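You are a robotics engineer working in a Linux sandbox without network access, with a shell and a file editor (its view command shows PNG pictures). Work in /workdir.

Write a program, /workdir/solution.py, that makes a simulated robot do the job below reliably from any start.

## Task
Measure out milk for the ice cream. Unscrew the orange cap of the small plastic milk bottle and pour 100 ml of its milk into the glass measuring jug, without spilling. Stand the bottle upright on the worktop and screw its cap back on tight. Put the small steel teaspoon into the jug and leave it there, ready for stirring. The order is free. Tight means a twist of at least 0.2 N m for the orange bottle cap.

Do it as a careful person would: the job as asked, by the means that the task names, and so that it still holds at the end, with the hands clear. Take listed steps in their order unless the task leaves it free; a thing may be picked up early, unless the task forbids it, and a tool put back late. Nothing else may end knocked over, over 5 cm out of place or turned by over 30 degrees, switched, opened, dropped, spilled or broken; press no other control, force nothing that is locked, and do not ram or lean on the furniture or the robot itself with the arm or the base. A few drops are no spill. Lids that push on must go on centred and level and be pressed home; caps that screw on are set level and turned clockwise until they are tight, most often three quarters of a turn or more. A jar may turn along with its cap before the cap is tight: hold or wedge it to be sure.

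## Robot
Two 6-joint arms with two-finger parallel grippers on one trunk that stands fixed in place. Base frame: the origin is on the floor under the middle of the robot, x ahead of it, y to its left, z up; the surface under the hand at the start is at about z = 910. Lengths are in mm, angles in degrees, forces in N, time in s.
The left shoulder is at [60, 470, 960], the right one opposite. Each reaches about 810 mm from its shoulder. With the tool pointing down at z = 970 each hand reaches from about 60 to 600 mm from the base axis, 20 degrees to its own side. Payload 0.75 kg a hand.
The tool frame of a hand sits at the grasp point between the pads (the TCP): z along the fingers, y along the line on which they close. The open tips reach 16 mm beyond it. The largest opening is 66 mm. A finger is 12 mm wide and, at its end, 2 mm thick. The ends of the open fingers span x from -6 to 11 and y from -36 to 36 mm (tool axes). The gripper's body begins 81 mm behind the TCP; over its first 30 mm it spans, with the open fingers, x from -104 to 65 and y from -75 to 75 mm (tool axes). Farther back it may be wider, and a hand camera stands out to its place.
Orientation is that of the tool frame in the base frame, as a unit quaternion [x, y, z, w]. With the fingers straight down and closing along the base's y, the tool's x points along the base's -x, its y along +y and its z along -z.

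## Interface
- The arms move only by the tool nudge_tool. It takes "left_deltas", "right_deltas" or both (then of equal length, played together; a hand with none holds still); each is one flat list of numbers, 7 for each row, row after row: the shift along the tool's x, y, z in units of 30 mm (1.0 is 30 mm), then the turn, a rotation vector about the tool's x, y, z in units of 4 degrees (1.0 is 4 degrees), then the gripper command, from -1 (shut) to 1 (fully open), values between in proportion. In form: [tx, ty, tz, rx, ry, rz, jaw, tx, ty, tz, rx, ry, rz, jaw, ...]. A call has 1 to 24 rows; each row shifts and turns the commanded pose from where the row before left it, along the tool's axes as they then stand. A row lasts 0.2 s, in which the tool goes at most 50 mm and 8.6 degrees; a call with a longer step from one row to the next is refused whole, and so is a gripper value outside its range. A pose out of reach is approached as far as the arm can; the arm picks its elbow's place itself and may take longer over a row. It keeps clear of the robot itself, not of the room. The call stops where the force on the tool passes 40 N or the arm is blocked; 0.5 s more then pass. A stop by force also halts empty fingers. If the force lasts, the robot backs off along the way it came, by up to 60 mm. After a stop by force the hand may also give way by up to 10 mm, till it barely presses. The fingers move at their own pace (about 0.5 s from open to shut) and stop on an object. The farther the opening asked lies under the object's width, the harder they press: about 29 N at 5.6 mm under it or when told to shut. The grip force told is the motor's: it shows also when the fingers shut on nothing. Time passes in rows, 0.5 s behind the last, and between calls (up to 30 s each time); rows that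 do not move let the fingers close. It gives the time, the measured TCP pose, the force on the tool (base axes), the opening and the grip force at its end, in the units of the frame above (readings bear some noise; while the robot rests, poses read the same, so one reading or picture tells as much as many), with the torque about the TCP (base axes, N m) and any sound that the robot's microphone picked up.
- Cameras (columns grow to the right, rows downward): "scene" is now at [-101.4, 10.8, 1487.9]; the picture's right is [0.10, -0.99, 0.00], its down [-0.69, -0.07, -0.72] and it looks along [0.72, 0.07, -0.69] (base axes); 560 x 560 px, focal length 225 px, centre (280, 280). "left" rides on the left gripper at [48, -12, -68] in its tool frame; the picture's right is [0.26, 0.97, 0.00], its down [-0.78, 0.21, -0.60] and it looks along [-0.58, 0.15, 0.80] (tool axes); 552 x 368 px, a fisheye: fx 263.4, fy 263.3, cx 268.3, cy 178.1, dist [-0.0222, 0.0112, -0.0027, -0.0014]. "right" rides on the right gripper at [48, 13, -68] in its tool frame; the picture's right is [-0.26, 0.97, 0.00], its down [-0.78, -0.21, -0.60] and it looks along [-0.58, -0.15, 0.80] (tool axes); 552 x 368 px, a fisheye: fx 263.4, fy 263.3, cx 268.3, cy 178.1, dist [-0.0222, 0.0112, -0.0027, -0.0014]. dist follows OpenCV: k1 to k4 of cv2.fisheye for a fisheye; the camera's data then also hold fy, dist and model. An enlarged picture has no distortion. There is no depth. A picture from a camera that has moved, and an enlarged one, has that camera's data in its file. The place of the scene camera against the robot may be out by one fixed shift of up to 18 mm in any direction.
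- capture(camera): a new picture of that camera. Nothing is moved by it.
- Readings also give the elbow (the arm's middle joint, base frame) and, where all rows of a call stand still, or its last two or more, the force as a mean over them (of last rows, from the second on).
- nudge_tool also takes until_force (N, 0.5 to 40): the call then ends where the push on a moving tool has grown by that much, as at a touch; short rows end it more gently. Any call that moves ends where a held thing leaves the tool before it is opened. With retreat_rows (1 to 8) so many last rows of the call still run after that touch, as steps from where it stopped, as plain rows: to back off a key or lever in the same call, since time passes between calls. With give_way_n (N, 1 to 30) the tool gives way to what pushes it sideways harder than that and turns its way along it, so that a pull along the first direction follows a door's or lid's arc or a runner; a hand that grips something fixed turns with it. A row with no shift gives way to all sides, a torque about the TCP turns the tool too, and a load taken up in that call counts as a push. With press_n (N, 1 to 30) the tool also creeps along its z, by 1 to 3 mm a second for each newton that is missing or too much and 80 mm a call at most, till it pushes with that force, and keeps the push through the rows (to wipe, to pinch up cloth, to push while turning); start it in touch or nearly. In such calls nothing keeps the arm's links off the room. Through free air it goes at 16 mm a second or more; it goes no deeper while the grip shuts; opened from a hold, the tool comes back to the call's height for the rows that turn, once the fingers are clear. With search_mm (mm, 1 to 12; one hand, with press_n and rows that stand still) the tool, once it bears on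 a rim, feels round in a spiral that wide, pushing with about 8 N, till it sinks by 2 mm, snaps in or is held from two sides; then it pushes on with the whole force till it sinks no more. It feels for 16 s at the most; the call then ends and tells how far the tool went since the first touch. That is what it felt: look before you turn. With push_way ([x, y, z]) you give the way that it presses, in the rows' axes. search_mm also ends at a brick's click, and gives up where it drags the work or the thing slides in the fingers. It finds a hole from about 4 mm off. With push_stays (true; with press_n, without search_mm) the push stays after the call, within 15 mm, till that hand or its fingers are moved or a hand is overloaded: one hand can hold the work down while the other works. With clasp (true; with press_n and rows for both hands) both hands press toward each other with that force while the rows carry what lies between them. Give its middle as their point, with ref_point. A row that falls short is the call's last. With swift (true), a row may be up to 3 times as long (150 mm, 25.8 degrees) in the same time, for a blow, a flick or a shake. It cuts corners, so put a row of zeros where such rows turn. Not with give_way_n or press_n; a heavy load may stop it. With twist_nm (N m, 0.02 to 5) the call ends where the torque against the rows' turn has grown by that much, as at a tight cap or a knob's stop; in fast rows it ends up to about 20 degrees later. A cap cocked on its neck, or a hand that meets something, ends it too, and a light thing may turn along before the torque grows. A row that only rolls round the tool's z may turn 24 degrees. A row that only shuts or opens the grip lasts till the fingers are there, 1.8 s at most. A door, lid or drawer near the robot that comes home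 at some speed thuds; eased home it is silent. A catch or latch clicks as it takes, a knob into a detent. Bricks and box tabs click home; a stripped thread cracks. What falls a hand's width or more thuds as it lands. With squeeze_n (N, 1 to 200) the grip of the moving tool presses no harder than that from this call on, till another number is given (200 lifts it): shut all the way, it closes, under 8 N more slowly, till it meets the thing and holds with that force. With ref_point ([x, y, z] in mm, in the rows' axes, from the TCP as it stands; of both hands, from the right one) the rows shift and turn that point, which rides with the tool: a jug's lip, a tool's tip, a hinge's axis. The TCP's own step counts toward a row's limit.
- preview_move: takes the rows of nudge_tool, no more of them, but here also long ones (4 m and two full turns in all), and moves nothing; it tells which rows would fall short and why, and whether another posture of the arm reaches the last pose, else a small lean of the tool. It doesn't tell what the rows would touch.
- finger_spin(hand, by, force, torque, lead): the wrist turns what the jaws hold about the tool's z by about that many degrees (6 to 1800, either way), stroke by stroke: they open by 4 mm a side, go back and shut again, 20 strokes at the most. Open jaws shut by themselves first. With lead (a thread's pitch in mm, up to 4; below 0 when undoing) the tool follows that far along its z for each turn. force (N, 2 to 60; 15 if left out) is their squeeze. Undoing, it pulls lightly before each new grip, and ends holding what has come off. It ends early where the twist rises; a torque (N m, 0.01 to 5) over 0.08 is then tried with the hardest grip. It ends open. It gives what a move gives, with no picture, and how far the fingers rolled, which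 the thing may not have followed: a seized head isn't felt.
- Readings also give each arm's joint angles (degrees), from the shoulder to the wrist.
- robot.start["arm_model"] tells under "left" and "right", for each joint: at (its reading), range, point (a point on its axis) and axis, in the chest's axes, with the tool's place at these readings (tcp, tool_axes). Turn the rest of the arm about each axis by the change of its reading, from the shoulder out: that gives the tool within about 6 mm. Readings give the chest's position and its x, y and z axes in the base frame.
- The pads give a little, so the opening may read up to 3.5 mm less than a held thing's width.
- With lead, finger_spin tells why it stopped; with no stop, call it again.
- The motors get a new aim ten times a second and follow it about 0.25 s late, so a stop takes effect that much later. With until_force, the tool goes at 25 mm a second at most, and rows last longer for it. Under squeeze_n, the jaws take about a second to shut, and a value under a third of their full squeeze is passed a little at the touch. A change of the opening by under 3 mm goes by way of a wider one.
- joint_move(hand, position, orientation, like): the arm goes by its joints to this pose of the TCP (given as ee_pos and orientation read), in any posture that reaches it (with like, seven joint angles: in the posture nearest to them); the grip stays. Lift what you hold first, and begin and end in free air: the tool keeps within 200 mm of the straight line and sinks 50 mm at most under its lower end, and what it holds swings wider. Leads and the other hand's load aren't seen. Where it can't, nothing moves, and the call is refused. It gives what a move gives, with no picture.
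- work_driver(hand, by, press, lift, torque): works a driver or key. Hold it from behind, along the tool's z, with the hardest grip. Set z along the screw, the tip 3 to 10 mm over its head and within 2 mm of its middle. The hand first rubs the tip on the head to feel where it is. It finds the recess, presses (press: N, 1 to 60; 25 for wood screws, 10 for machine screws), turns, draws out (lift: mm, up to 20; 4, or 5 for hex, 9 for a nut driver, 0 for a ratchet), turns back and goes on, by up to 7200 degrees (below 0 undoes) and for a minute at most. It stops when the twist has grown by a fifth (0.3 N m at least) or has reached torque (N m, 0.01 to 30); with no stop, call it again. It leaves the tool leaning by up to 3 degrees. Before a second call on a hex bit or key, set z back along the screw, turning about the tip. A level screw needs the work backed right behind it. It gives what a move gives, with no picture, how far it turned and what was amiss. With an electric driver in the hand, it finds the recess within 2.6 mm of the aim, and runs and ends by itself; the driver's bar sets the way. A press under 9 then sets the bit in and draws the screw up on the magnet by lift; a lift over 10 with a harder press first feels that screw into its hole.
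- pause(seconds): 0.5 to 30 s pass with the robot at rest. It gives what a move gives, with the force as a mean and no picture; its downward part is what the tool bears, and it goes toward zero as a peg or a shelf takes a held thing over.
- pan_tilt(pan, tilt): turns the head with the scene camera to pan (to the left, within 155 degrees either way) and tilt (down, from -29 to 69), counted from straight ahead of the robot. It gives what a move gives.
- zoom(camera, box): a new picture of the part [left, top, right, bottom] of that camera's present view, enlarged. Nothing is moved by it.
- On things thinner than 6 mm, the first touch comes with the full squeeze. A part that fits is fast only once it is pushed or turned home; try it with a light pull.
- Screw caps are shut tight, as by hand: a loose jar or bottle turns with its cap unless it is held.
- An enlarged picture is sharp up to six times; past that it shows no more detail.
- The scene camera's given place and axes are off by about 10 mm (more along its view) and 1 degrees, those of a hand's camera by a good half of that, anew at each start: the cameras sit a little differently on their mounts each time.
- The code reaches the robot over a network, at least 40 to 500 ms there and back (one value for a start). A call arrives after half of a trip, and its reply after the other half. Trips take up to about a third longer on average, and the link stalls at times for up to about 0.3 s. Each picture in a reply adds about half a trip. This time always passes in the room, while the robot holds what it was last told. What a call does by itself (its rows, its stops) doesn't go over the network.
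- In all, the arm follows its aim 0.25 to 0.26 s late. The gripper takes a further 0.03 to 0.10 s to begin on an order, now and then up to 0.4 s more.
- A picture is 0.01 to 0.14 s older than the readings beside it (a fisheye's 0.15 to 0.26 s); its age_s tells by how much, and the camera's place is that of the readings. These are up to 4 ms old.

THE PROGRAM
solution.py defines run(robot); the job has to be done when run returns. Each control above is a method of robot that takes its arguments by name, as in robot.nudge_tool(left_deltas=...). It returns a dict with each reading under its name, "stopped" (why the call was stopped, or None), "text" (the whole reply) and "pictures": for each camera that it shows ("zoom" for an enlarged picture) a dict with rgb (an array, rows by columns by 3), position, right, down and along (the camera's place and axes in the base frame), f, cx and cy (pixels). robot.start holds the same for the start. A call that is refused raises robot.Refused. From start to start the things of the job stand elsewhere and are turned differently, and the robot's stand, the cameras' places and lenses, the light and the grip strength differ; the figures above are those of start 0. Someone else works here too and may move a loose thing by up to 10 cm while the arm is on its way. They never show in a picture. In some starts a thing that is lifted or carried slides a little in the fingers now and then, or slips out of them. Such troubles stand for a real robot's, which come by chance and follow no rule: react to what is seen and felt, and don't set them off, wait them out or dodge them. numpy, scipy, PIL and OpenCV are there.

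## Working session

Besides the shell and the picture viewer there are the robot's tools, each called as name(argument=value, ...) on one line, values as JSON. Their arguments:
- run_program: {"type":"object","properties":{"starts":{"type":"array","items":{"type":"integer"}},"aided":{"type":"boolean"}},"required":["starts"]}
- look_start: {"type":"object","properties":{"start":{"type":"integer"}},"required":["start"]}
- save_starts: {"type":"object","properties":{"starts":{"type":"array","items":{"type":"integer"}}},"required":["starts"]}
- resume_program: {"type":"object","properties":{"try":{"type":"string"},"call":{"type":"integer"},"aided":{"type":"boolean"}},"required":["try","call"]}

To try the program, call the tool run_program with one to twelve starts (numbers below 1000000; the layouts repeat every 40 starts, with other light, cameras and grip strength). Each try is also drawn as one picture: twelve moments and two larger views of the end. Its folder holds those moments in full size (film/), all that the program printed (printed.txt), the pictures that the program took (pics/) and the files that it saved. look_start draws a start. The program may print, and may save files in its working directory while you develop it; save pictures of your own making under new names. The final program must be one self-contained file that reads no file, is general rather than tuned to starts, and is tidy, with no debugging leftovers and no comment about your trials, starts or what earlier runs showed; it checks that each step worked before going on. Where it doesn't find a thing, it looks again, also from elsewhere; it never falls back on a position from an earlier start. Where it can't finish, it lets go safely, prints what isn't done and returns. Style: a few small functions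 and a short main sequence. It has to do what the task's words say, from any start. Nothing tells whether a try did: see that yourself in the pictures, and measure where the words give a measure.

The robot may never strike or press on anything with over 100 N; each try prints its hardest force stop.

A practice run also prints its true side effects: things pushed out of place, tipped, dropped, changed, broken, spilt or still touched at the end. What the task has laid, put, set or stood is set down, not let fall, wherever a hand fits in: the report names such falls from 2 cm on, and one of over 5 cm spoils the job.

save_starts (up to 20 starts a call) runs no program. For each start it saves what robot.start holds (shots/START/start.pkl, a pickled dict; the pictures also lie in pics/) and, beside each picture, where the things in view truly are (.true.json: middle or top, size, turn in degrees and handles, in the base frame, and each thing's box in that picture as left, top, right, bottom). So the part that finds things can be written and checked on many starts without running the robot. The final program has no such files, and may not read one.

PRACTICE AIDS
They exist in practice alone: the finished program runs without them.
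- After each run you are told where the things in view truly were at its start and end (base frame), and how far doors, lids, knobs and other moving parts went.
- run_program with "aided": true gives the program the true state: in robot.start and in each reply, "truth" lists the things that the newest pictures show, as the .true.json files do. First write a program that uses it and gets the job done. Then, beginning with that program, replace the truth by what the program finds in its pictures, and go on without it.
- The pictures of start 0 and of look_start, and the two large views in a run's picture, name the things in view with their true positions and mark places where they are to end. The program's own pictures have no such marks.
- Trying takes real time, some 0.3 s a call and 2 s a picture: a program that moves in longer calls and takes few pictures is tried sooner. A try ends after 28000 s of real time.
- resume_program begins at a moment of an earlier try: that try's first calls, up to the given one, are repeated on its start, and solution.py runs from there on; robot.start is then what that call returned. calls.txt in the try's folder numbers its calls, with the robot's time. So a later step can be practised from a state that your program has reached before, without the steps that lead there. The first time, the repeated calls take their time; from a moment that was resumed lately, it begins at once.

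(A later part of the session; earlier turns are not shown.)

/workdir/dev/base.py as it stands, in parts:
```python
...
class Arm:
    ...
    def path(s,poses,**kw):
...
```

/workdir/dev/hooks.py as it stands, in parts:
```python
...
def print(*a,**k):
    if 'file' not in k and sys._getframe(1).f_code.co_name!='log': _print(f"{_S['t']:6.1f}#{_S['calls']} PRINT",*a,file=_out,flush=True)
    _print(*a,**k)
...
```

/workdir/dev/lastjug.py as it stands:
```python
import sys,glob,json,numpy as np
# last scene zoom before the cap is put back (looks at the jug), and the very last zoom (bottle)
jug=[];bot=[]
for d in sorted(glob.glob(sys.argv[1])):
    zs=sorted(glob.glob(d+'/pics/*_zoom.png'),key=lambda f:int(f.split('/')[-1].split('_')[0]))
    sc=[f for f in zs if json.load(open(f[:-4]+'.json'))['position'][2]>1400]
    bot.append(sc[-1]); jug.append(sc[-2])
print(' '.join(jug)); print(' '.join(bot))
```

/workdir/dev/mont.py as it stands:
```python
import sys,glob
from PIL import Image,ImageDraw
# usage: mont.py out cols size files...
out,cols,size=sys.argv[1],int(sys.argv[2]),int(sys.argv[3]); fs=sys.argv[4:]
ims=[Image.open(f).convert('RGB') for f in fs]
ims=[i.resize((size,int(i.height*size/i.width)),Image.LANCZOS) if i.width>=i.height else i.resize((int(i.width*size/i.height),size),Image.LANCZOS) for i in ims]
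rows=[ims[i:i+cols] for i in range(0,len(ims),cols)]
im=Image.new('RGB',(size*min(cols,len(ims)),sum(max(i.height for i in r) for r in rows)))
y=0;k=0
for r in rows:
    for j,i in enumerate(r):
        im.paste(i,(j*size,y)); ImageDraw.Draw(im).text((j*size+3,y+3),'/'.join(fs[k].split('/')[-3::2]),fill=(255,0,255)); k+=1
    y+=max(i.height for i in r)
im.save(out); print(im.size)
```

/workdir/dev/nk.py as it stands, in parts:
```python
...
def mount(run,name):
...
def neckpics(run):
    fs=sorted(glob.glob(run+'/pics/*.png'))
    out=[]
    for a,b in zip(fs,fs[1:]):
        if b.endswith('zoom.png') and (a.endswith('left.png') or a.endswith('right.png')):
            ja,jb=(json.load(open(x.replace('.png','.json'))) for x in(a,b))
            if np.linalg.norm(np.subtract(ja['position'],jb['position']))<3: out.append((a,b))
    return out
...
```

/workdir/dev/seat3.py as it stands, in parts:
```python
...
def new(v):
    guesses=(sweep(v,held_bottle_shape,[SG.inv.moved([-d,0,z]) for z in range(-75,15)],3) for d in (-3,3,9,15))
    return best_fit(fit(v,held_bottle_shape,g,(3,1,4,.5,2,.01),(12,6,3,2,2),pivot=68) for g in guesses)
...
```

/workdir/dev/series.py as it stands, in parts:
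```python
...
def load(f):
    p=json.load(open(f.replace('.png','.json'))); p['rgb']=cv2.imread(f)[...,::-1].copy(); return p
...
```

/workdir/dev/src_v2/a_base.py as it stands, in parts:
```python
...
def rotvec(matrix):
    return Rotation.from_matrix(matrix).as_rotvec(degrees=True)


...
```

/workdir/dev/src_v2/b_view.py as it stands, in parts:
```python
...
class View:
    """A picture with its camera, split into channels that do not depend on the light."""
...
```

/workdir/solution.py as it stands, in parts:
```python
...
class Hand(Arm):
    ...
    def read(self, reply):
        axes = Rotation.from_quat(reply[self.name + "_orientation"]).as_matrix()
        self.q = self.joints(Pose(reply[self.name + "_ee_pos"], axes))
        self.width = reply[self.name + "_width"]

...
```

View /tmp/jugs.png

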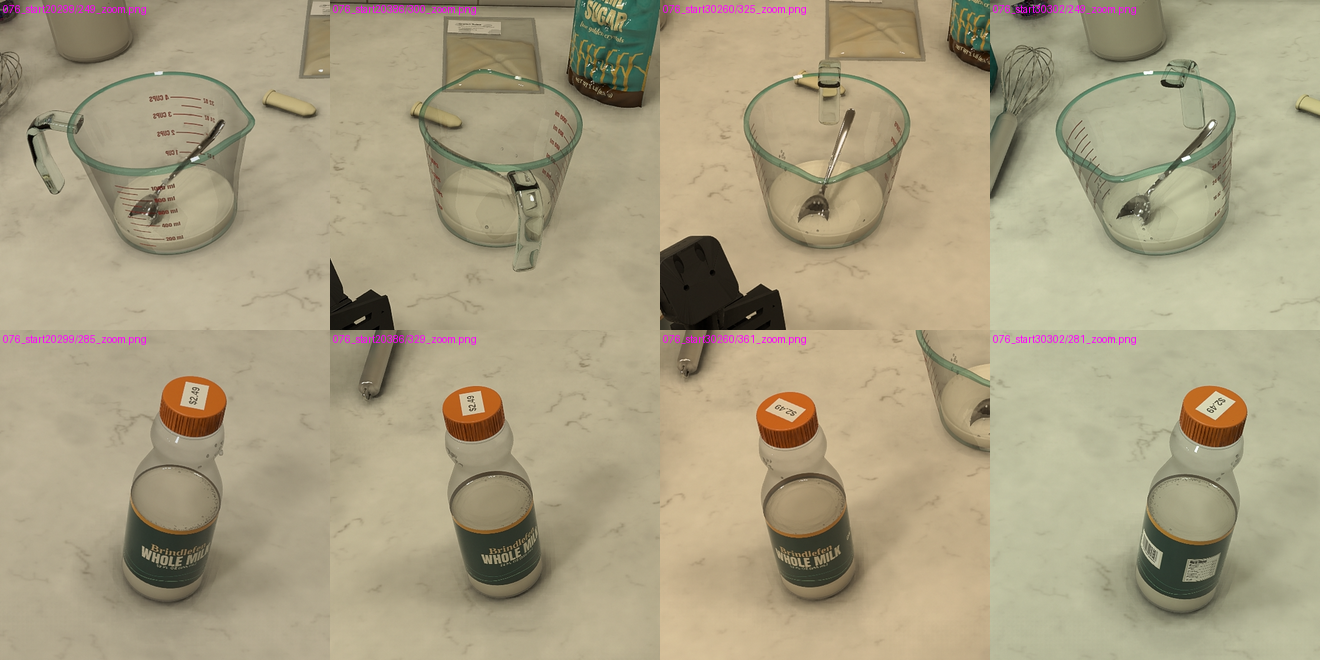

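```bash
cd /workdir && R=runs/076_start30260/pics; S=runs/076_start20386/pics; ls $S | grep png | sed -n 30,50p | tr '\n' ' '; python3 - <<'E'
import cv2
a=cv2.imread('/workdir/runs/076_start20386/pics/300_zoom.png'); h=a.shape[0]
cv2.imwrite('/tmp/j.png',cv2.resize(a[int(h*.18):int(h*.85),int(h*.18):int(h*.85)],(800,800),interpolation=cv2.INTER_CUBIC))
E
python3 dev/mont.py /tmp/m.png 3 500 $R/142_right.png $R/158_left.png $R/160_left.png $R/208_right.png $R/223_left.png $R/225_left.png; cat > /tmp/o.py <<'E'
import sys; sys.path.insert(0,'dev')
from seat3 import *
for run in sorted(glob.glob('runs/07[1256]_*')):
    a=[x for x in neckpics(run) if int(os.path.basename(x[0])[:3])>200]
    helper='left' if a[0][0].endswith('left.png') else 'right'; name='left' if helper=='right' else 'right'
    given,m=mount(run,name); fs=sorted(glob.glob(f'{run}/pics/*.png')); out=[]
    for i,f in enumerate(fs[:-5]):
        if f.endswith(name+'.png') and all(g.endswith(helper+'.png') for g in fs[i+1:i+5]):
            p=load(f); b,sh=new(View(p,m)); s=b.inv; out.append(f"{s.p.round(1)} {rotvec(s.R@SG.R.T)[1]:5.1f} {sh:.2f}")
    print(run[5:],name[0],*out)
E
python3 /tmp/o.py
```

```text
065_zoom.png 069_right.png 071_right.png 074_right.png 076_right.png 079_right.png 081_right.png 084_right.png 086_right.png 102_zoom.png 104_right.png 113_zoom.png 114_zoom.png 115_zoom.png 116_zoom.png 117_zoom.png 122_right.png 124_right.png 127_right.png 131_right.png 136_right.png (1500, 666)
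071_start20000 l [ 2.6 -0.2 67.3]  -0.1 0.75
071_start20042 l [ 3.2 -0.2 67.6]   0.2 0.73
071_start20085 l [ 3.7 -0.2 65.5]   0.1 0.77
071_start20128 l [ 3.3 -0.1 69. ]   0.4 0.86
071_start20171 l [ 3.9 -0.5 66.3]   0.6 0.72
071_start20214 l [ 4.  -0.1 66.3]   1.3 0.76
071_start20257 l [ 4.1 -0.4 68.4]   0.2 0.75
071_start20299 l [ 2.5 -0.5 68.2]  -0.4 0.76
071_start20343 r [ 3.9 -0.1 68.6]   0.4 0.63
071_start20386 r [ 5.6  0.1 66.8]   0.8 0.55
071_start20431 l [ 3.4  0.2 66.6]   0.5 0.76
071_start20475 r [ 3.2  0.1 68.8]   0.3 0.60
072_start30001 r [ 3.4 -0.1 68.2]  -0.2 0.83
072_start30044 l [ 5.  -0.1 68.5]   0.2 0.85
072_start30090 l [ 3.9 -0.1 67.5]   0.1 0.71
072_start30133 l [ 3.1 -0.2 65.9]   0.6 0.73
072_start30176 l [ 2.8 -0.4 64.3]   0.3 0.69
072_start30218 l [ 3.4 -0.2 66.5]   0.2 0.83
072_start30260 r [ 3.3 -0.1 68.8]   0.3 0.74
072_start30302 l [ 2.3 -0.5 67.8]  -0.5 0.77
072_start30344 l [ 3.4 -0.4 67.8]   0.4 0.78
072_start30389 l [ 3.  -0.4 68.4]  -0.0 0.84
072_start30433 l [ 4.  -0.1 67.7]  -0.0 0.79
072_start30478 l [ 4.3 -0.  67.5]  -0.2 0.65
075_start40003 l [ 1.6 -1.1 63.6]   0.9 0.74
075_start40046 l [ 5.1 -0.  67.1]  -0.2 0.75
075_start40087 l [ 5.4  0.1 67. ]  -0.4 0.79
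075_start40129 l [ 2.2 -0.7 61.4]   2.2 0.73
075_start40172 l [ 3.8 -0.6 67.4]   0.1 0.77
075_start40220 r [ 4.4 -0.2 66.7]   0.7 0.70
075_start40261 l [ 4.5 -0.6 68.2]  -0.5 0.80
075_start40305 l [ 4.4  0.  67.4]  -0.3 0.70
075_start40348 r [ 4.4 -0.  68.2]   0.0 0.79
075_start40392 l [ 3.3 -0.1 68.1]  -0.1 0.77
075_start40436 l [ 4.1 -0.2 68.3]  -1.0 0.76
075_start40479 l [ 5.7 -0.1 66.8]   0.2 0.70
076_start20299 l [ 3.  -0.2 66.4]  -0.4 0.77
076_start20386 r [ 3.5 -0.1 68.2]   0.1 0.57
076_start30260 r [ 4.3 -0.1 67.3]   0.6 0.71 [ 5.3 -0.2 66.9]   0.3 0.65
076_start30302 l [ 4.1 -0.4 66.1]   0.5 0.70
```

View /tmp/j.png

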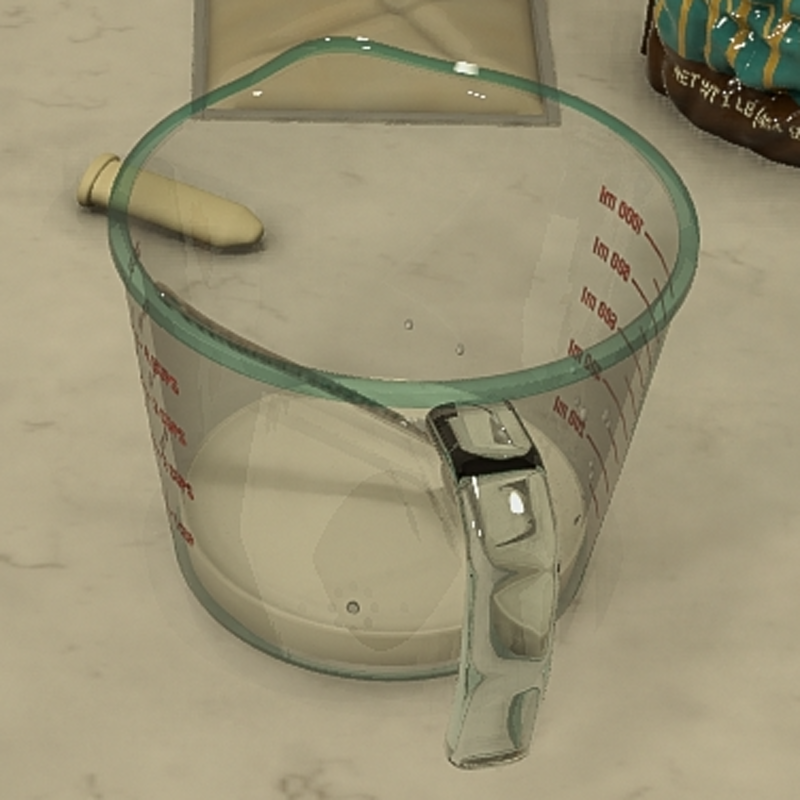

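View /tmp/m.png

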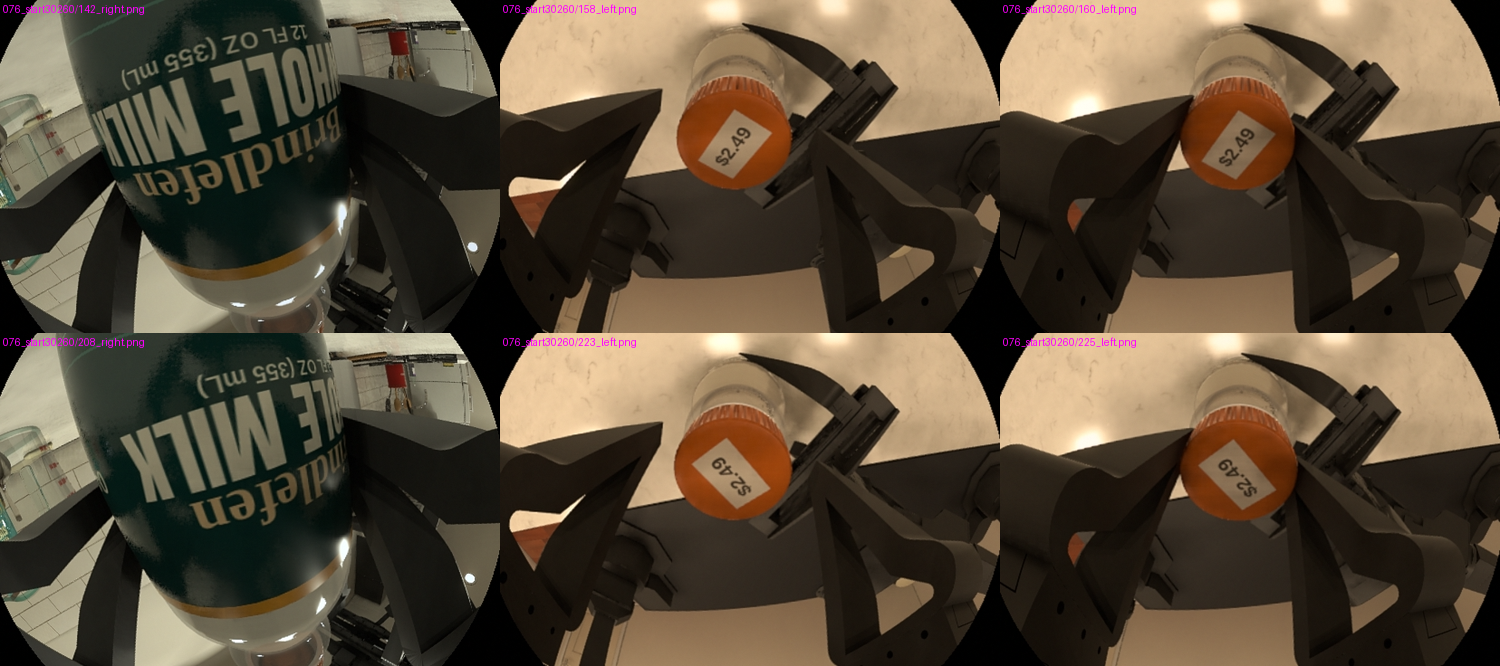

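```bash
cd /workdir && cmp solution.py dev/final_v3.py && echo same
```

```text
same
```

run_program(starts=[50015,50067,50110,50154,50197,50201,50263,50315,50358,50364,50410,50469])

```text
start 50015: the program ran to its end; ended at 488 s after 306 calls; force stops 0; side effects: none; picture: runs/077_start50015/film.png
truly, at the start (base frame, mm): small milk bottle middle [630.0, -294.0, 1000.0], turned -89.0 degrees; glass measuring jug middle [606.0, -120.0, 968.0], turned -111.0 degrees; quartz worktop top [680.0, -190.0, 910.0], turned -90.0 degrees; teaspoon middle [414.0, 29.0, 917.0], turned -163.0 degrees; kitchen scale tare button middle [574.0, 630.0, 929.0], slid to -0.0 (shut 0.0, open 2.0); orange bottle cap middle [630.0, -294.0, 1085.0], turned -89.0 degrees; steel pot middle [711.0, 316.0, 1000.0], turned -64.0 degrees; top left drawer unit drawer middle [522.0, 472.0, 779.0], slid to 0.0 (shut 0.0, open 475.0)
truly, at the end (base frame, mm): small milk bottle middle [336.0, 135.0, 1000.0], turned -46.0 degrees; glass measuring jug middle [606.0, -120.0, 968.0], turned -111.0 degrees; quartz worktop top [680.0, -190.0, 910.0], turned -90.0 degrees; teaspoon middle [601.0, -138.0, 957.0], turned -132.0 degrees; orange bottle cap middle [336.0, 135.0, 1085.0], turned -9.0 degrees; steel pot middle [711.0, 316.0, 1000.0], turned -64.0 degrees; top left drawer unit drawer middle [522.0, 472.0, 779.0], slid to 0.0 (shut 0.0, open 475.0); black pot trivet middle [670.0, 400.0, 919.0], turned -90.0 degrees
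truly, parts that move: kitchen scale tare button slides from 0 (shut) to 2 (open) mm: -0 at the start, -0 to -0 on the way, -0 at the end; top left drawer unit drawer slides from 0 (shut) to 475 (open) mm: 0 at the start, 0 to 0 on the way, 0 at the end; left base cupboard door turns from 0 (shut) to 108 (open) degrees: 0 at the start, 0 to 0 on the way, 0 at the end
Trying again, as the bottle slid in the fingers.
The jug holds 99 ml.
All done.

start 50067: the program ran to its end; ended at 371 s after 228 calls; force stops 0; side effects: none; picture: runs/077_start50067/film.png
truly, at the start (base frame, mm): small milk bottle middle [653.0, -325.0, 1000.0], turned 140.0 degrees; glass measuring jug middle [645.0, -82.0, 968.0], turned 92.0 degrees; quartz worktop top [630.0, -240.0, 910.0], turned -90.0 degrees; teaspoon middle [339.0, -199.0, 917.0], turned -65.0 degrees; kitchen scale tare button middle [524.0, 580.0, 929.0], slid to -0.0 (shut 0.0, open 2.0); orange bottle cap middle [653.0, -325.0, 1085.0], turned 140.0 degrees; steel pot middle [661.0, 266.0, 1000.0], turned -64.0 degrees; short wooden spoon middle [610.0, 512.0, 918.0], turned 0.0 degrees; top left drawer unit drawer middle [472.0, 422.0, 779.0], slid to 0.0 (shut 0.0, open 475.0); kitchen scale middle [610.0, 635.0, 919.0], turned -90.0 degrees
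truly, at the end (base frame, mm): small milk bottle middle [344.0, 138.0, 1000.0], turned -159.0 degrees; glass measuring jug middle [645.0, -82.0, 968.0], turned 92.0 degrees; quartz worktop top [630.0, -240.0, 910.0], turned -90.0 degrees; teaspoon middle [650.0, -56.0, 957.0], turned -155.0 degrees; orange bottle cap middle [344.0, 138.0, 1085.0], turned -109.0 degrees; steel pot middle [661.0, 266.0, 1000.0], turned -64.0 degrees; short wooden spoon middle [610.0, 512.0, 918.0], turned 0.0 degrees; black pot trivet middle [620.0, 350.0, 919.0], turned -90.0 degrees; top left drawer unit drawer middle [472.0, 422.0, 779.0], slid to 0.0 (shut 0.0, open 475.0); kitchen scale middle [610.0, 635.0, 919.0], turned -90.0 degrees
truly, parts that move: kitchen scale tare button slides from 0 (shut) to 2 (open) mm: -0 at the start, -0 to -0 on the way, -0 at the end; top left drawer unit drawer slides from 0 (shut) to 475 (open) mm: 0 at the start, 0 to 0 on the way, 0 at the end; left base cupboard door turns from 0 (shut) to 108 (open) degrees: 0 at the start, 0 to 0 on the way, 0 at the end
The jug holds 102 ml.
All done.

start 50110: the program ran to its end; ended at 605 s after 287 calls; force stops 0; side effects: none; picture: runs/077_start50110/film.png
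truly, at the start (base frame, mm): small milk bottle middle [608.0, -240.0, 1000.0], turned 154.0 degrees; glass measuring jug middle [626.0, -13.0, 968.0], turned -97.0 degrees; quartz worktop top [630.0, -140.0, 910.0], turned -90.0 degrees; teaspoon middle [448.0, 68.0, 917.0], turned -100.0 degrees; kitchen scale tare button middle [524.0, 680.0, 929.0], slid to -0.0 (shut 0.0, open 2.0); steel pot middle [661.0, 366.0, 1000.0], turned -64.0 degrees; orange bottle cap middle [608.0, -240.0, 1085.0], turned 154.0 degrees; black pot trivet middle [620.0, 450.0, 919.0], turned -90.0 degrees; top left drawer unit drawer middle [472.0, 522.0, 779.0], slid to 0.0 (shut 0.0, open 475.0); short wooden spoon middle [610.0, 612.0, 918.0], turned 0.0 degrees
truly, at the end (base frame, mm): small milk bottle middle [342.0, 141.0, 1000.0], turned -165.0 degrees; glass measuring jug middle [626.0, -13.0, 968.0], turned -97.0 degrees; quartz worktop top [630.0, -140.0, 910.0], turned -90.0 degrees; teaspoon middle [630.0, -38.0, 957.0], turned -161.0 degrees; orange bottle cap middle [342.0, 141.0, 1085.0], turned -113.0 degrees; steel pot middle [661.0, 366.0, 1000.0], turned -64.0 degrees; kitchen scale tare button middle [524.0, 680.0, 929.0], slid to -0.0 (shut 0.0, open 2.0); black pot trivet middle [620.0, 450.0, 919.0], turned -90.0 degrees; top left drawer unit drawer middle [472.0, 522.0, 779.0], slid to 0.0 (shut 0.0, open 475.0); short wooden spoon middle [610.0, 612.0, 918.0], turned 0.0 degrees
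truly, parts that move: kitchen scale tare button slides from 0 (shut) to 2 (open) mm: -0 at the start, -0 to -0 on the way, -0 at the end; top left drawer unit drawer slides from 0 (shut) to 475 (open) mm: 0 at the start, 0 to 0 on the way, 0 at the end; left base cupboard door turns from 0 (shut) to 108 (open) degrees: 0 at the start, 0 to 0 on the way, 0 at the end
The jug holds 96 ml.
All done.

start 50154: the program ran to its end; ended at 447 s after 244 calls; force stops 0; side effects: none; picture: runs/077_start50154/film.png
truly, at the start (base frame, mm): small milk bottle middle [447.0, -234.0, 1000.0], turned -129.0 degrees; glass measuring jug middle [579.0, -25.0, 968.0], turned 147.0 degrees; quartz worktop top [630.0, 10.0, 910.0], turned -90.0 degrees; teaspoon middle [488.0, 238.0, 917.0], turned -163.0 degrees; orange bottle cap middle [447.0, -234.0, 1085.0], turned -129.0 degrees; steel pot middle [661.0, 516.0, 1000.0], turned -64.0 degrees
truly, at the end (base frame, mm): small milk bottle middle [359.0, 146.0, 1000.0], turned -95.0 degrees; glass measuring jug middle [579.0, -25.0, 968.0], turned 147.0 degrees; quartz worktop top [630.0, 10.0, 910.0], turned -90.0 degrees; teaspoon middle [561.0, -17.0, 958.0], turned 110.0 degrees; orange bottle cap middle [359.0, 146.0, 1085.0], turned -64.0 degrees; steel pot middle [661.0, 516.0, 1000.0], turned -64.0 degrees
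The jug holds 100 ml.
All done.

start 50197: the program ran to its end; ended at 414 s after 256 calls; force stops 0; side effects: none; picture: runs/077_start50197/film.png
truly, at the start (base frame, mm): small milk bottle middle [599.0, -287.0, 1000.0], turned -12.0 degrees; glass measuring jug middle [610.0, 79.0, 968.0], turned -6.0 degrees; quartz worktop top [630.0, -40.0, 910.0], turned -90.0 degrees; teaspoon middle [362.0, -40.0, 917.0], turned -147.0 degrees; orange bottle cap middle [599.0, -287.0, 1085.0], turned -12.0 degrees; steel pot middle [661.0, 466.0, 1000.0], turned -64.0 degrees; top left drawer unit drawer middle [472.0, 622.0, 779.0], slid to 0.0 (shut 0.0, open 475.0)
truly, at the end (base frame, mm): small milk bottle middle [358.0, -159.0, 1000.0], turned 28.0 degrees; glass measuring jug middle [606.0, 83.0, 968.0], turned -6.0 degrees; quartz worktop top [630.0, -40.0, 910.0], turned -90.0 degrees; orange bottle cap middle [358.0, -159.0, 1085.0], turned 65.0 degrees; steel pot middle [661.0, 466.0, 1000.0], turned -64.0 degrees
truly, parts that move: top left drawer unit drawer slides from 0 (shut) to 475 (open) mm: 0 at the start, 0 to 0 on the way, 0 at the end; kitchen scale tare button slides from 0 (shut) to 2 (open) mm: -0 at the start, -0 to -0 on the way, -0 at the end
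The jug holds 103 ml.
All done.

start 50201: the program ran to its end; ended at 521 s after 263 calls; force stops 0; side effects: none; picture: runs/077_start50201/film.png
truly, at the start (base frame, mm): small milk bottle middle [538.0, -357.0, 1000.0], turned 29.0 degrees; glass measuring jug middle [589.0, -43.0, 968.0], turned -93.0 degrees; quartz worktop top [630.0, -90.0, 910.0], turned -90.0 degrees; teaspoon middle [406.0, 71.0, 917.0], turned 154.0 degrees; orange bottle cap middle [538.0, -357.0, 1085.0], turned 29.0 degrees; steel pot middle [661.0, 416.0, 1000.0], turned -64.0 degrees; black pot trivet middle [620.0, 500.0, 919.0], turned -90.0 degrees; top left drawer unit drawer middle [472.0, 572.0, 779.0], slid to 0.0 (shut 0.0, open 475.0); short wooden spoon middle [610.0, 662.0, 918.0], turned 0.0 degrees
truly, at the end (base frame, mm): small milk bottle middle [348.0, 141.0, 1000.0], turned 73.0 degrees; glass measuring jug middle [586.0, -40.0, 968.0], turned -92.0 degrees; quartz worktop top [630.0, -90.0, 910.0], turned -90.0 degrees; orange bottle cap middle [348.0, 141.0, 1085.0], turned 120.0 degrees; steel pot middle [661.0, 416.0, 1000.0], turned -64.0 degrees; black pot trivet middle [620.0, 500.0, 919.0], turned -90.0 degrees; top left drawer unit drawer middle [472.0, 572.0, 779.0], slid to 0.0 (shut 0.0, open 475.0)
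truly, parts that move: top left drawer unit drawer slides from 0 (shut) to 475 (open) mm: 0 at the start, 0 to 0 on the way, 0 at the end; left base cupboard door turns from 0 (shut) to 108 (open) degrees: 0 at the start, 0 to 0 on the way, 0 at the end
The jug holds 98 ml.
All done.

start 50263: the program ran to its end; ended at 394 s after 247 calls; force stops 0; side effects: none; picture: runs/077_start50263/film.png
truly, at the start (base frame, mm): small milk bottle middle [652.0, -304.0, 1000.0], turned 6.0 degrees; glass measuring jug middle [604.0, -47.0, 968.0], turned -103.0 degrees; quartz worktop top [630.0, -140.0, 910.0], turned -90.0 degrees; teaspoon middle [298.0, -56.0, 917.0], turned 159.0 degrees; steel pot middle [661.0, 366.0, 1000.0], turned -64.0 degrees; orange bottle cap middle [652.0, -304.0, 1085.0], turned 6.0 degrees; black pot trivet middle [620.0, 450.0, 919.0], turned -90.0 degrees; top left drawer unit drawer middle [472.0, 522.0, 779.0], slid to 0.0 (shut 0.0, open 475.0); short wooden spoon middle [610.0, 612.0, 918.0], turned 0.0 degrees
truly, at the end (base frame, mm): small milk bottle middle [332.0, 134.0, 1000.0], turned 45.0 degrees; glass measuring jug middle [604.0, -47.0, 968.0], turned -102.0 degrees; quartz worktop top [630.0, -140.0, 910.0], turned -90.0 degrees; teaspoon middle [603.0, -66.0, 957.0], turned -124.0 degrees; orange bottle cap middle [332.0, 134.0, 1085.0], turned 95.0 degrees; kitchen scale tare button middle [524.0, 680.0, 929.0], slid to -0.0 (shut 0.0, open 2.0); steel pot middle [661.0, 366.0, 1000.0], turned -64.0 degrees; black pot trivet middle [620.0, 450.0, 919.0], turned -90.0 degrees; top left drawer unit drawer middle [472.0, 522.0, 779.0], slid to 0.0 (shut 0.0, open 475.0); short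 wooden spoon middle [610.0, 612.0, 918.0], turned 0.0 degrees
truly, parts that move: top left drawer unit drawer slides from 0 (shut) to 475 (open) mm: 0 at the start, 0 to 0 on the way, 0 at the end; left base cupboard door turns from 0 (shut) to 108 (open) degrees: 0 at the start, 0 to 0 on the way, 0 at the end; kitchen scale tare button slides from 0 (shut) to 2 (open) mm: -0 at the start, -0 to -0 on the way, -0 at the end
The jug holds 103 ml.
All done.

start 50315: the program ran to its end; ended at 423 s after 270 calls; force stops 0; side effects: none; picture: runs/077_start50315/film.png
truly, at the start (base frame, mm): small milk bottle middle [569.0, -198.0, 1000.0], turned 53.0 degrees; glass measuring jug middle [635.0, -38.0, 968.0], turned 167.0 degrees; quartz worktop top [680.0, -90.0, 910.0], turned -90.0 degrees; teaspoon middle [430.0, 4.0, 917.0], turned -77.0 degrees; orange bottle cap middle [569.0, -198.0, 1085.0], turned 53.0 degrees; steel pot middle [711.0, 416.0, 1000.0], turned -64.0 degrees; black pot trivet middle [670.0, 500.0, 919.0], turned -90.0 degrees
truly, at the end (base frame, mm): small milk bottle middle [362.0, 148.0, 1000.0], turned 85.0 degrees; glass measuring jug middle [635.0, -38.0, 968.0], turned 167.0 degrees; quartz worktop top [680.0, -90.0, 910.0], turned -90.0 degrees; orange bottle cap middle [362.0, 148.0, 1085.0], turned 136.0 degrees; steel pot middle [711.0, 416.0, 1000.0], turned -64.0 degrees; black pot trivet middle [670.0, 500.0, 919.0], turned -90.0 degrees; top left drawer unit drawer middle [522.0, 572.0, 779.0], slid to 0.0 (shut 0.0, open 475.0)
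truly, parts that move: left base cupboard door turns from 0 (shut) to 108 (open) degrees: 0 at the start, 0 to 0 on the way, 0 at the end; top left drawer unit drawer slides from 0 (shut) to 475 (open) mm: 0 at the start, 0 to 0 on the way, 0 at the end
The jug holds 96 ml.
All done.

start 50358: the program ran to its end; ended at 539 s after 287 calls; force stops 0; side effects: none; picture: runs/077_start50358/film.png
truly, at the start (base frame, mm): small milk bottle middle [581.0, -225.0, 1000.0], turned -161.0 degrees; glass measuring jug middle [577.0, 50.0, 968.0], turned -149.0 degrees; quartz worktop top [630.0, -40.0, 910.0], turned -90.0 degrees; teaspoon middle [359.0, 172.0, 917.0], turned -12.0 degrees; orange bottle cap middle [581.0, -225.0, 1085.0], turned -161.0 degrees; steel pot middle [661.0, 466.0, 1000.0], turned -64.0 degrees; black pot trivet middle [620.0, 550.0, 919.0], turned -90.0 degrees; top left drawer unit drawer middle [472.0, 622.0, 779.0], slid to 0.0 (shut 0.0, open 475.0)
truly, at the end (base frame, mm): small milk bottle middle [345.0, -150.0, 1000.0], turned -145.0 degrees; glass measuring jug middle [577.0, 50.0, 968.0], turned -149.0 degrees; quartz worktop top [630.0, -40.0, 910.0], turned -90.0 degrees; teaspoon middle [560.0, 34.0, 957.0], turned 119.0 degrees; orange bottle cap middle [345.0, -150.0, 1085.0], turned -89.0 degrees; steel pot middle [661.0, 466.0, 1000.0], turned -64.0 degrees; black pot trivet middle [620.0, 550.0, 919.0], turned -90.0 degrees; top left drawer unit drawer middle [472.0, 622.0, 779.0], slid to 0.0 (shut 0.0, open 475.0)
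truly, parts that move: top left drawer unit drawer slides from 0 (shut) to 475 (open) mm: 0 at the start, 0 to 0 on the way, 0 at the end; left base cupboard door turns from 0 (shut) to 108 (open) degrees: 0 at the start, 0 to 0 on the way, 0 at the end
Trying again, as the bottle slid in the fingers.
The jug holds 97 ml.
All done.

start 50364: the program ran to its end; ended at 454 s after 247 calls; force stops 0; side effects: none; picture: runs/077_start50364/film.png
truly, at the start (base frame, mm): small milk bottle middle [535.0, -99.0, 1000.0], turned 155.0 degrees; glass measuring jug middle [576.0, 231.0, 968.0], turned -77.0 degrees; quartz worktop top [630.0, 160.0, 910.0], turned -90.0 degrees; teaspoon middle [392.0, 191.0, 917.0], turned -177.0 degrees; top right drawer unit drawer middle [472.0, -506.0, 779.0], slid to 0.0 (shut 0.0, open 475.0); orange bottle cap middle [535.0, -99.0, 1085.0], turned 155.0 degrees
truly, at the end (base frame, mm): small milk bottle middle [375.0, -151.0, 1000.0], turned 163.0 degrees; glass measuring jug middle [576.0, 231.0, 968.0], turned -76.0 degrees; teaspoon middle [584.0, 201.0, 957.0], turned 129.0 degrees; orange bottle cap middle [375.0, -151.0, 1085.0], turned -146.0 degrees; top right drawer unit drawer middle [472.0, -506.0, 779.0], slid to 0.0 (shut 0.0, open 475.0)
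truly, parts that move: top right drawer unit drawer slides from 0 (shut) to 475 (open) mm: 0 at the start, 0 to 0 on the way, 0 at the end
The jug holds 99 ml.
All done.

start 50410: the program ran to its end; ended at 410 s after 262 calls; force stops 0; side effects: none; picture: runs/077_start50410/film.png
truly, at the start (base frame, mm): small milk bottle middle [446.0, -112.0, 1000.0], turned -41.0 degrees; glass measuring jug middle [517.0, 120.0, 968.0], turned -13.0 degrees; quartz worktop top [630.0, -40.0, 910.0], turned -90.0 degrees; teaspoon middle [302.0, 77.0, 917.0], turned -20.0 degrees; steel pot middle [661.0, 466.0, 1000.0], turned -64.0 degrees; orange bottle cap middle [446.0, -112.0, 1085.0], turned -41.0 degrees; black pot trivet middle [620.0, 550.0, 919.0], turned -90.0 degrees; top left drawer unit drawer middle [472.0, 622.0, 779.0], slid to 0.0 (shut 0.0, open 475.0)
truly, at the end (base frame, mm): small milk bottle middle [375.0, -145.0, 1000.0], turned -35.0 degrees; glass measuring jug middle [517.0, 120.0, 968.0], turned -13.0 degrees; quartz worktop top [630.0, -40.0, 910.0], turned -90.0 degrees; teaspoon middle [543.0, 110.0, 957.0], turned 122.0 degrees; orange bottle cap middle [375.0, -145.0, 1085.0], turned 13.0 degrees; steel pot middle [661.0, 466.0, 1000.0], turned -64.0 degrees
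truly, parts that move: top left drawer unit drawer slides from 0 (shut) to 475 (open) mm: 0 at the start, 0 to 0 on the way, 0 at the end; left base cupboard door turns from 0 (shut) to 108 (open) degrees: 0 at the start, 0 to 0 on the way, 0 at the end; kitchen scale tare button slides from 0 (shut) to 2 (open) mm: -0 at the start, -0 to -0 on the way, -0 at the end
Trying again, as the hand did not see the teaspoon.
The jug holds 98 ml.
All done.

start 50469: the program ran to its end; ended at 387 s after 241 calls; force stops 0; side effects: none; picture: runs/077_start50469/film.png
truly, at the start (base frame, mm): small milk bottle middle [533.0, -95.0, 1000.0], turned -76.0 degrees; glass measuring jug middle [572.0, 207.0, 968.0], turned -49.0 degrees; quartz worktop top [630.0, 160.0, 910.0], turned -90.0 degrees; teaspoon middle [339.0, 243.0, 917.0], turned -139.0 degrees; top right drawer unit drawer middle [472.0, -506.0, 779.0], slid to 0.0 (shut 0.0, open 475.0); orange bottle cap middle [533.0, -95.0, 1085.0], turned -76.0 degrees
truly, at the end (base frame, mm): small milk bottle middle [345.0, -163.0, 1000.0], turned -79.0 degrees; glass measuring jug middle [572.0, 207.0, 968.0], turned -49.0 degrees; quartz worktop top [630.0, 160.0, 910.0], turned -90.0 degrees; teaspoon middle [594.0, 190.0, 957.0], turned 175.0 degrees; orange bottle cap middle [345.0, -163.0, 1085.0], turned -15.0 degrees; top right drawer unit drawer middle [472.0, -506.0, 779.0], slid to 0.0 (shut 0.0, open 475.0)
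truly, parts that move: top right drawer unit drawer slides from 0 (shut) to 475 (open) mm: 0 at the start, 0 to 0 on the way, 0 at the end; left base cupboard door turns from 0 (shut) to 108 (open) degrees: 0 at the start, 0 to 0 on the way, 0 at the end
The jug holds 96 ml.
All done.
```

```bash
cd /workdir; python3 dev/lastjug.py 'runs/077_*' > /tmp/l.txt; python3 dev/mont.py /tmp/jugs.png 4 400 $(sed -n 1p /tmp/l.txt); python3 dev/mont.py /tmp/bottles.png 6 260 $(sed -n 2p /tmp/l.txt); python3 - <<'E'
import glob,numpy as np
for run in sorted(glob.glob('/workdir/runs/077_*')):
    c=[l.split() for l in open(run+'/calls.txt')]; t=np.array([float(x[1]) for x in c]); d=np.diff(t,prepend=0)
    z=[i for i,x in enumerate(c) if x[-1]=='capture'][-1]
    print(run[-5:],d[z+4:z+10].round(1))
E
cmp solution.py dev/final_v3.py && echo same; grep -nE "open\(|pickle|truth|imwrite|start [0-9]" solution.py
```

```text
(1600, 1200)
(1560, 520)
50015 [5.4 5.4 6.1 1.5 1.4 2.6]
50067 [5.4 5.4 6.4 1.4 1.4 2.6]
50110 [5.9 5.9 6.5 1.8 1.9 3. ]
50154 [5.6 5.6 7.1 1.8 2.4 2.6]
50197 [5.6 5.4 6.4 1.4 1.4 2.6]
50201 [5.7 5.8 6.7 1.8 1.7 3. ]
50263 [5.5 5.3 6.1 1.4 1.4 2.4]
50315 [5.5 5.5 6.2 1.4 1.8 2.6]
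50358 [5.7 5.5 6.7 1.6 1.6 2.9]
50364 [5.6 5.5 6.7 1.6 1.5 2.8]
50410 [5.4 7.  6.  1.4 1.4 2.6]
50469 [5.4 5.4 6.6 1.3 1.4 2.6]
same
```

View /tmp/jugs.png

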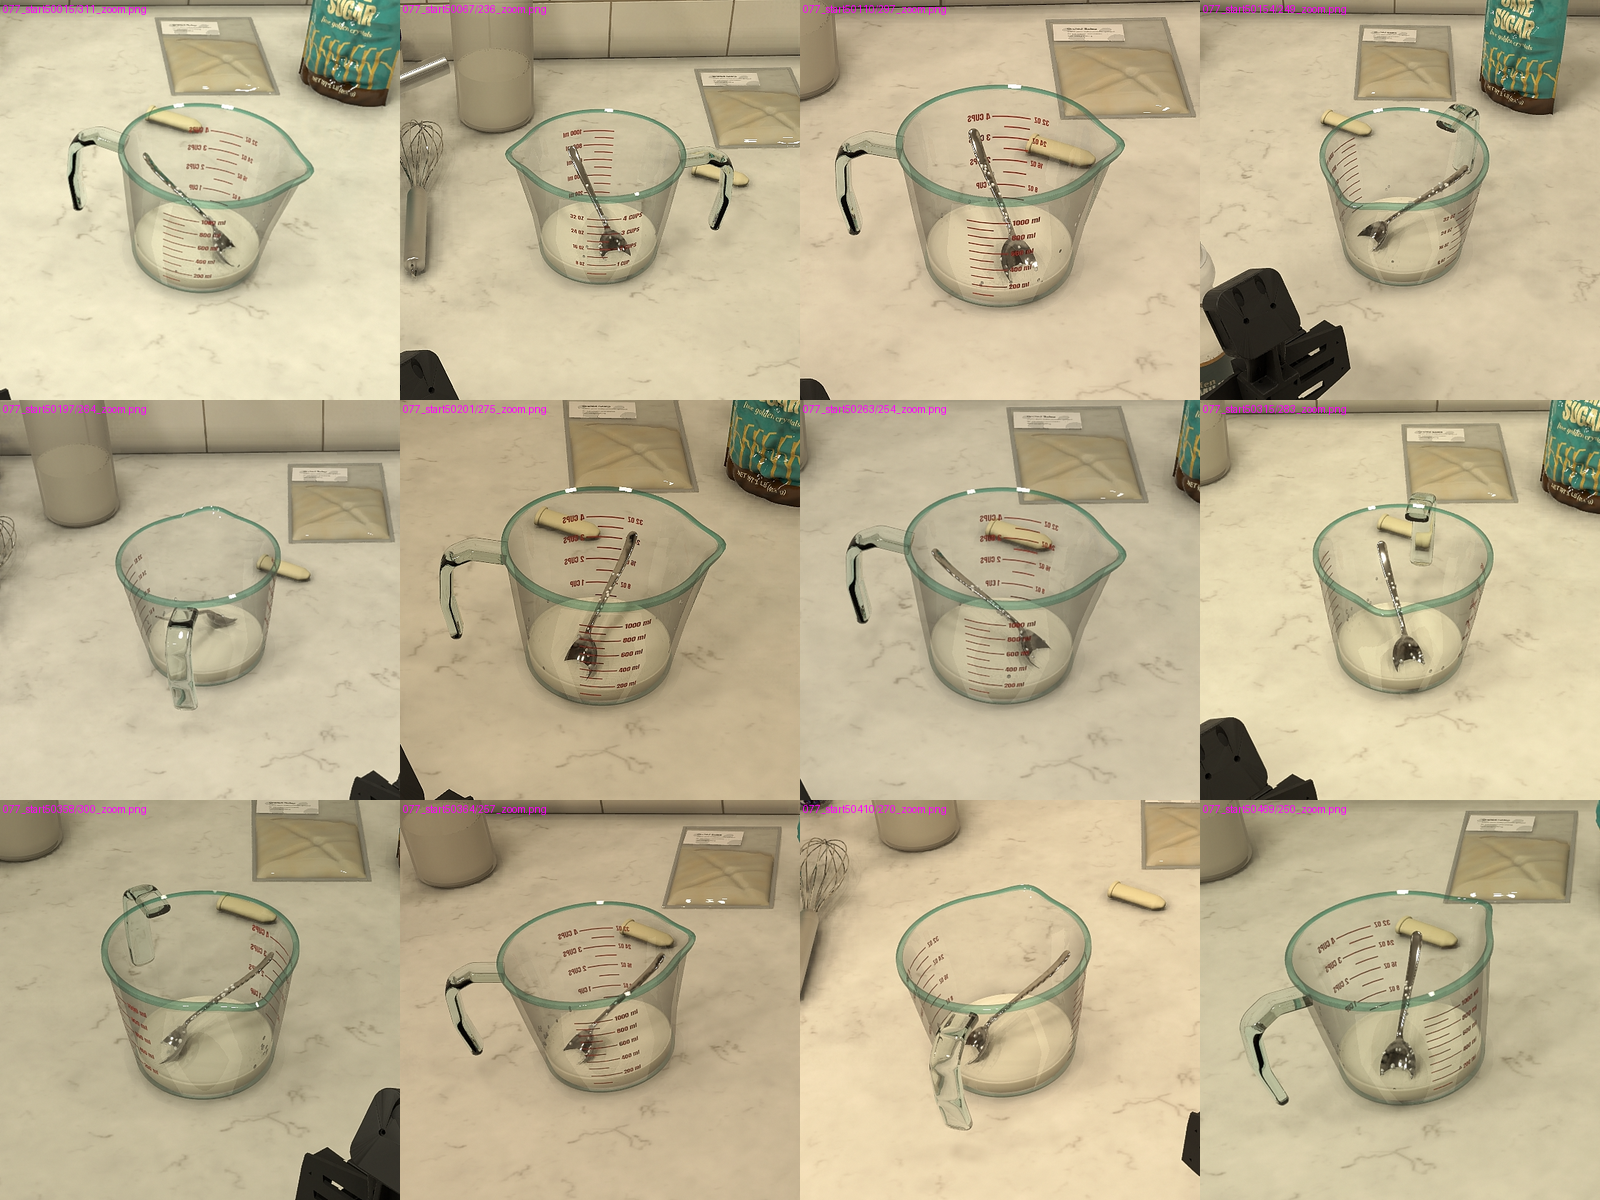

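View /tmp/bottles.png

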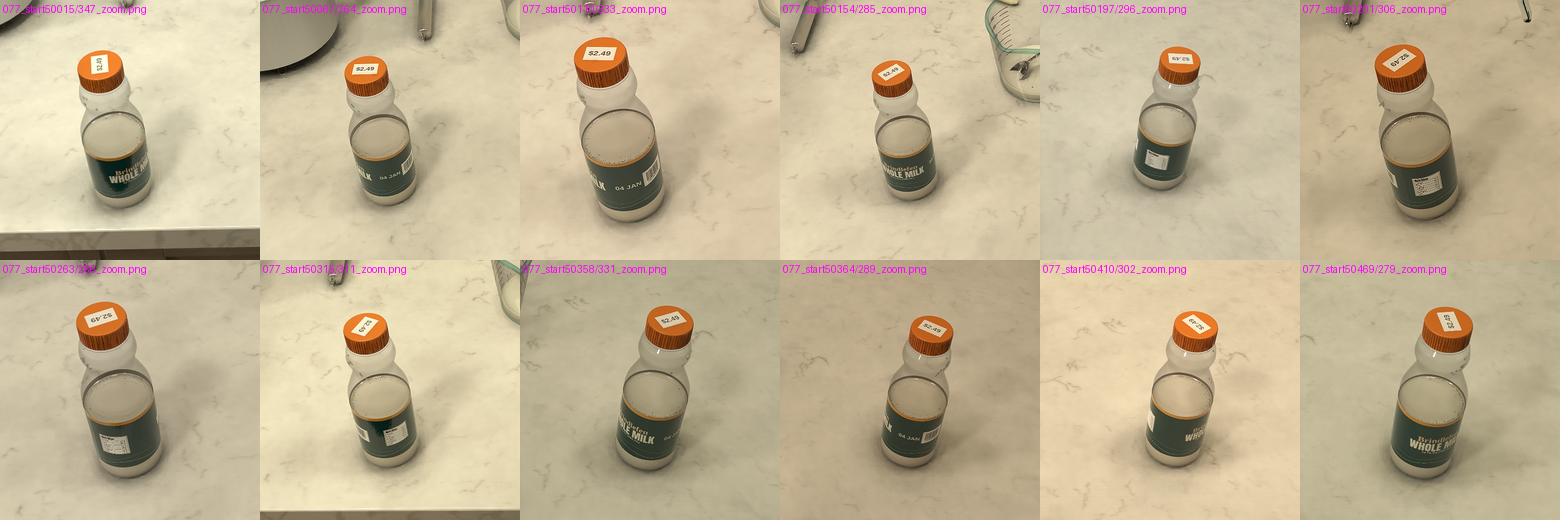

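```bash
cd /workdir && cmp solution.py dev/final_v3.py && echo identical && python3 -c "import ast;ast.parse(open('solution.py').read());print('parses')" && wc -l solution.py && grep -nE "open\(|np\.load|imread|pickle|truth" solution.py; grep -nE "^(import|from) " solution.py
```

```text
identical
parses
1389 solution.py
5:import time
6:from collections import namedtuple
7:from contextlib import suppress
8:from functools import partial
9:from itertools import chain, product
11:import cv2
12:import numpy as np
13:from scipy import ndimage
14:from scipy.spatial.transform import Rotation
```

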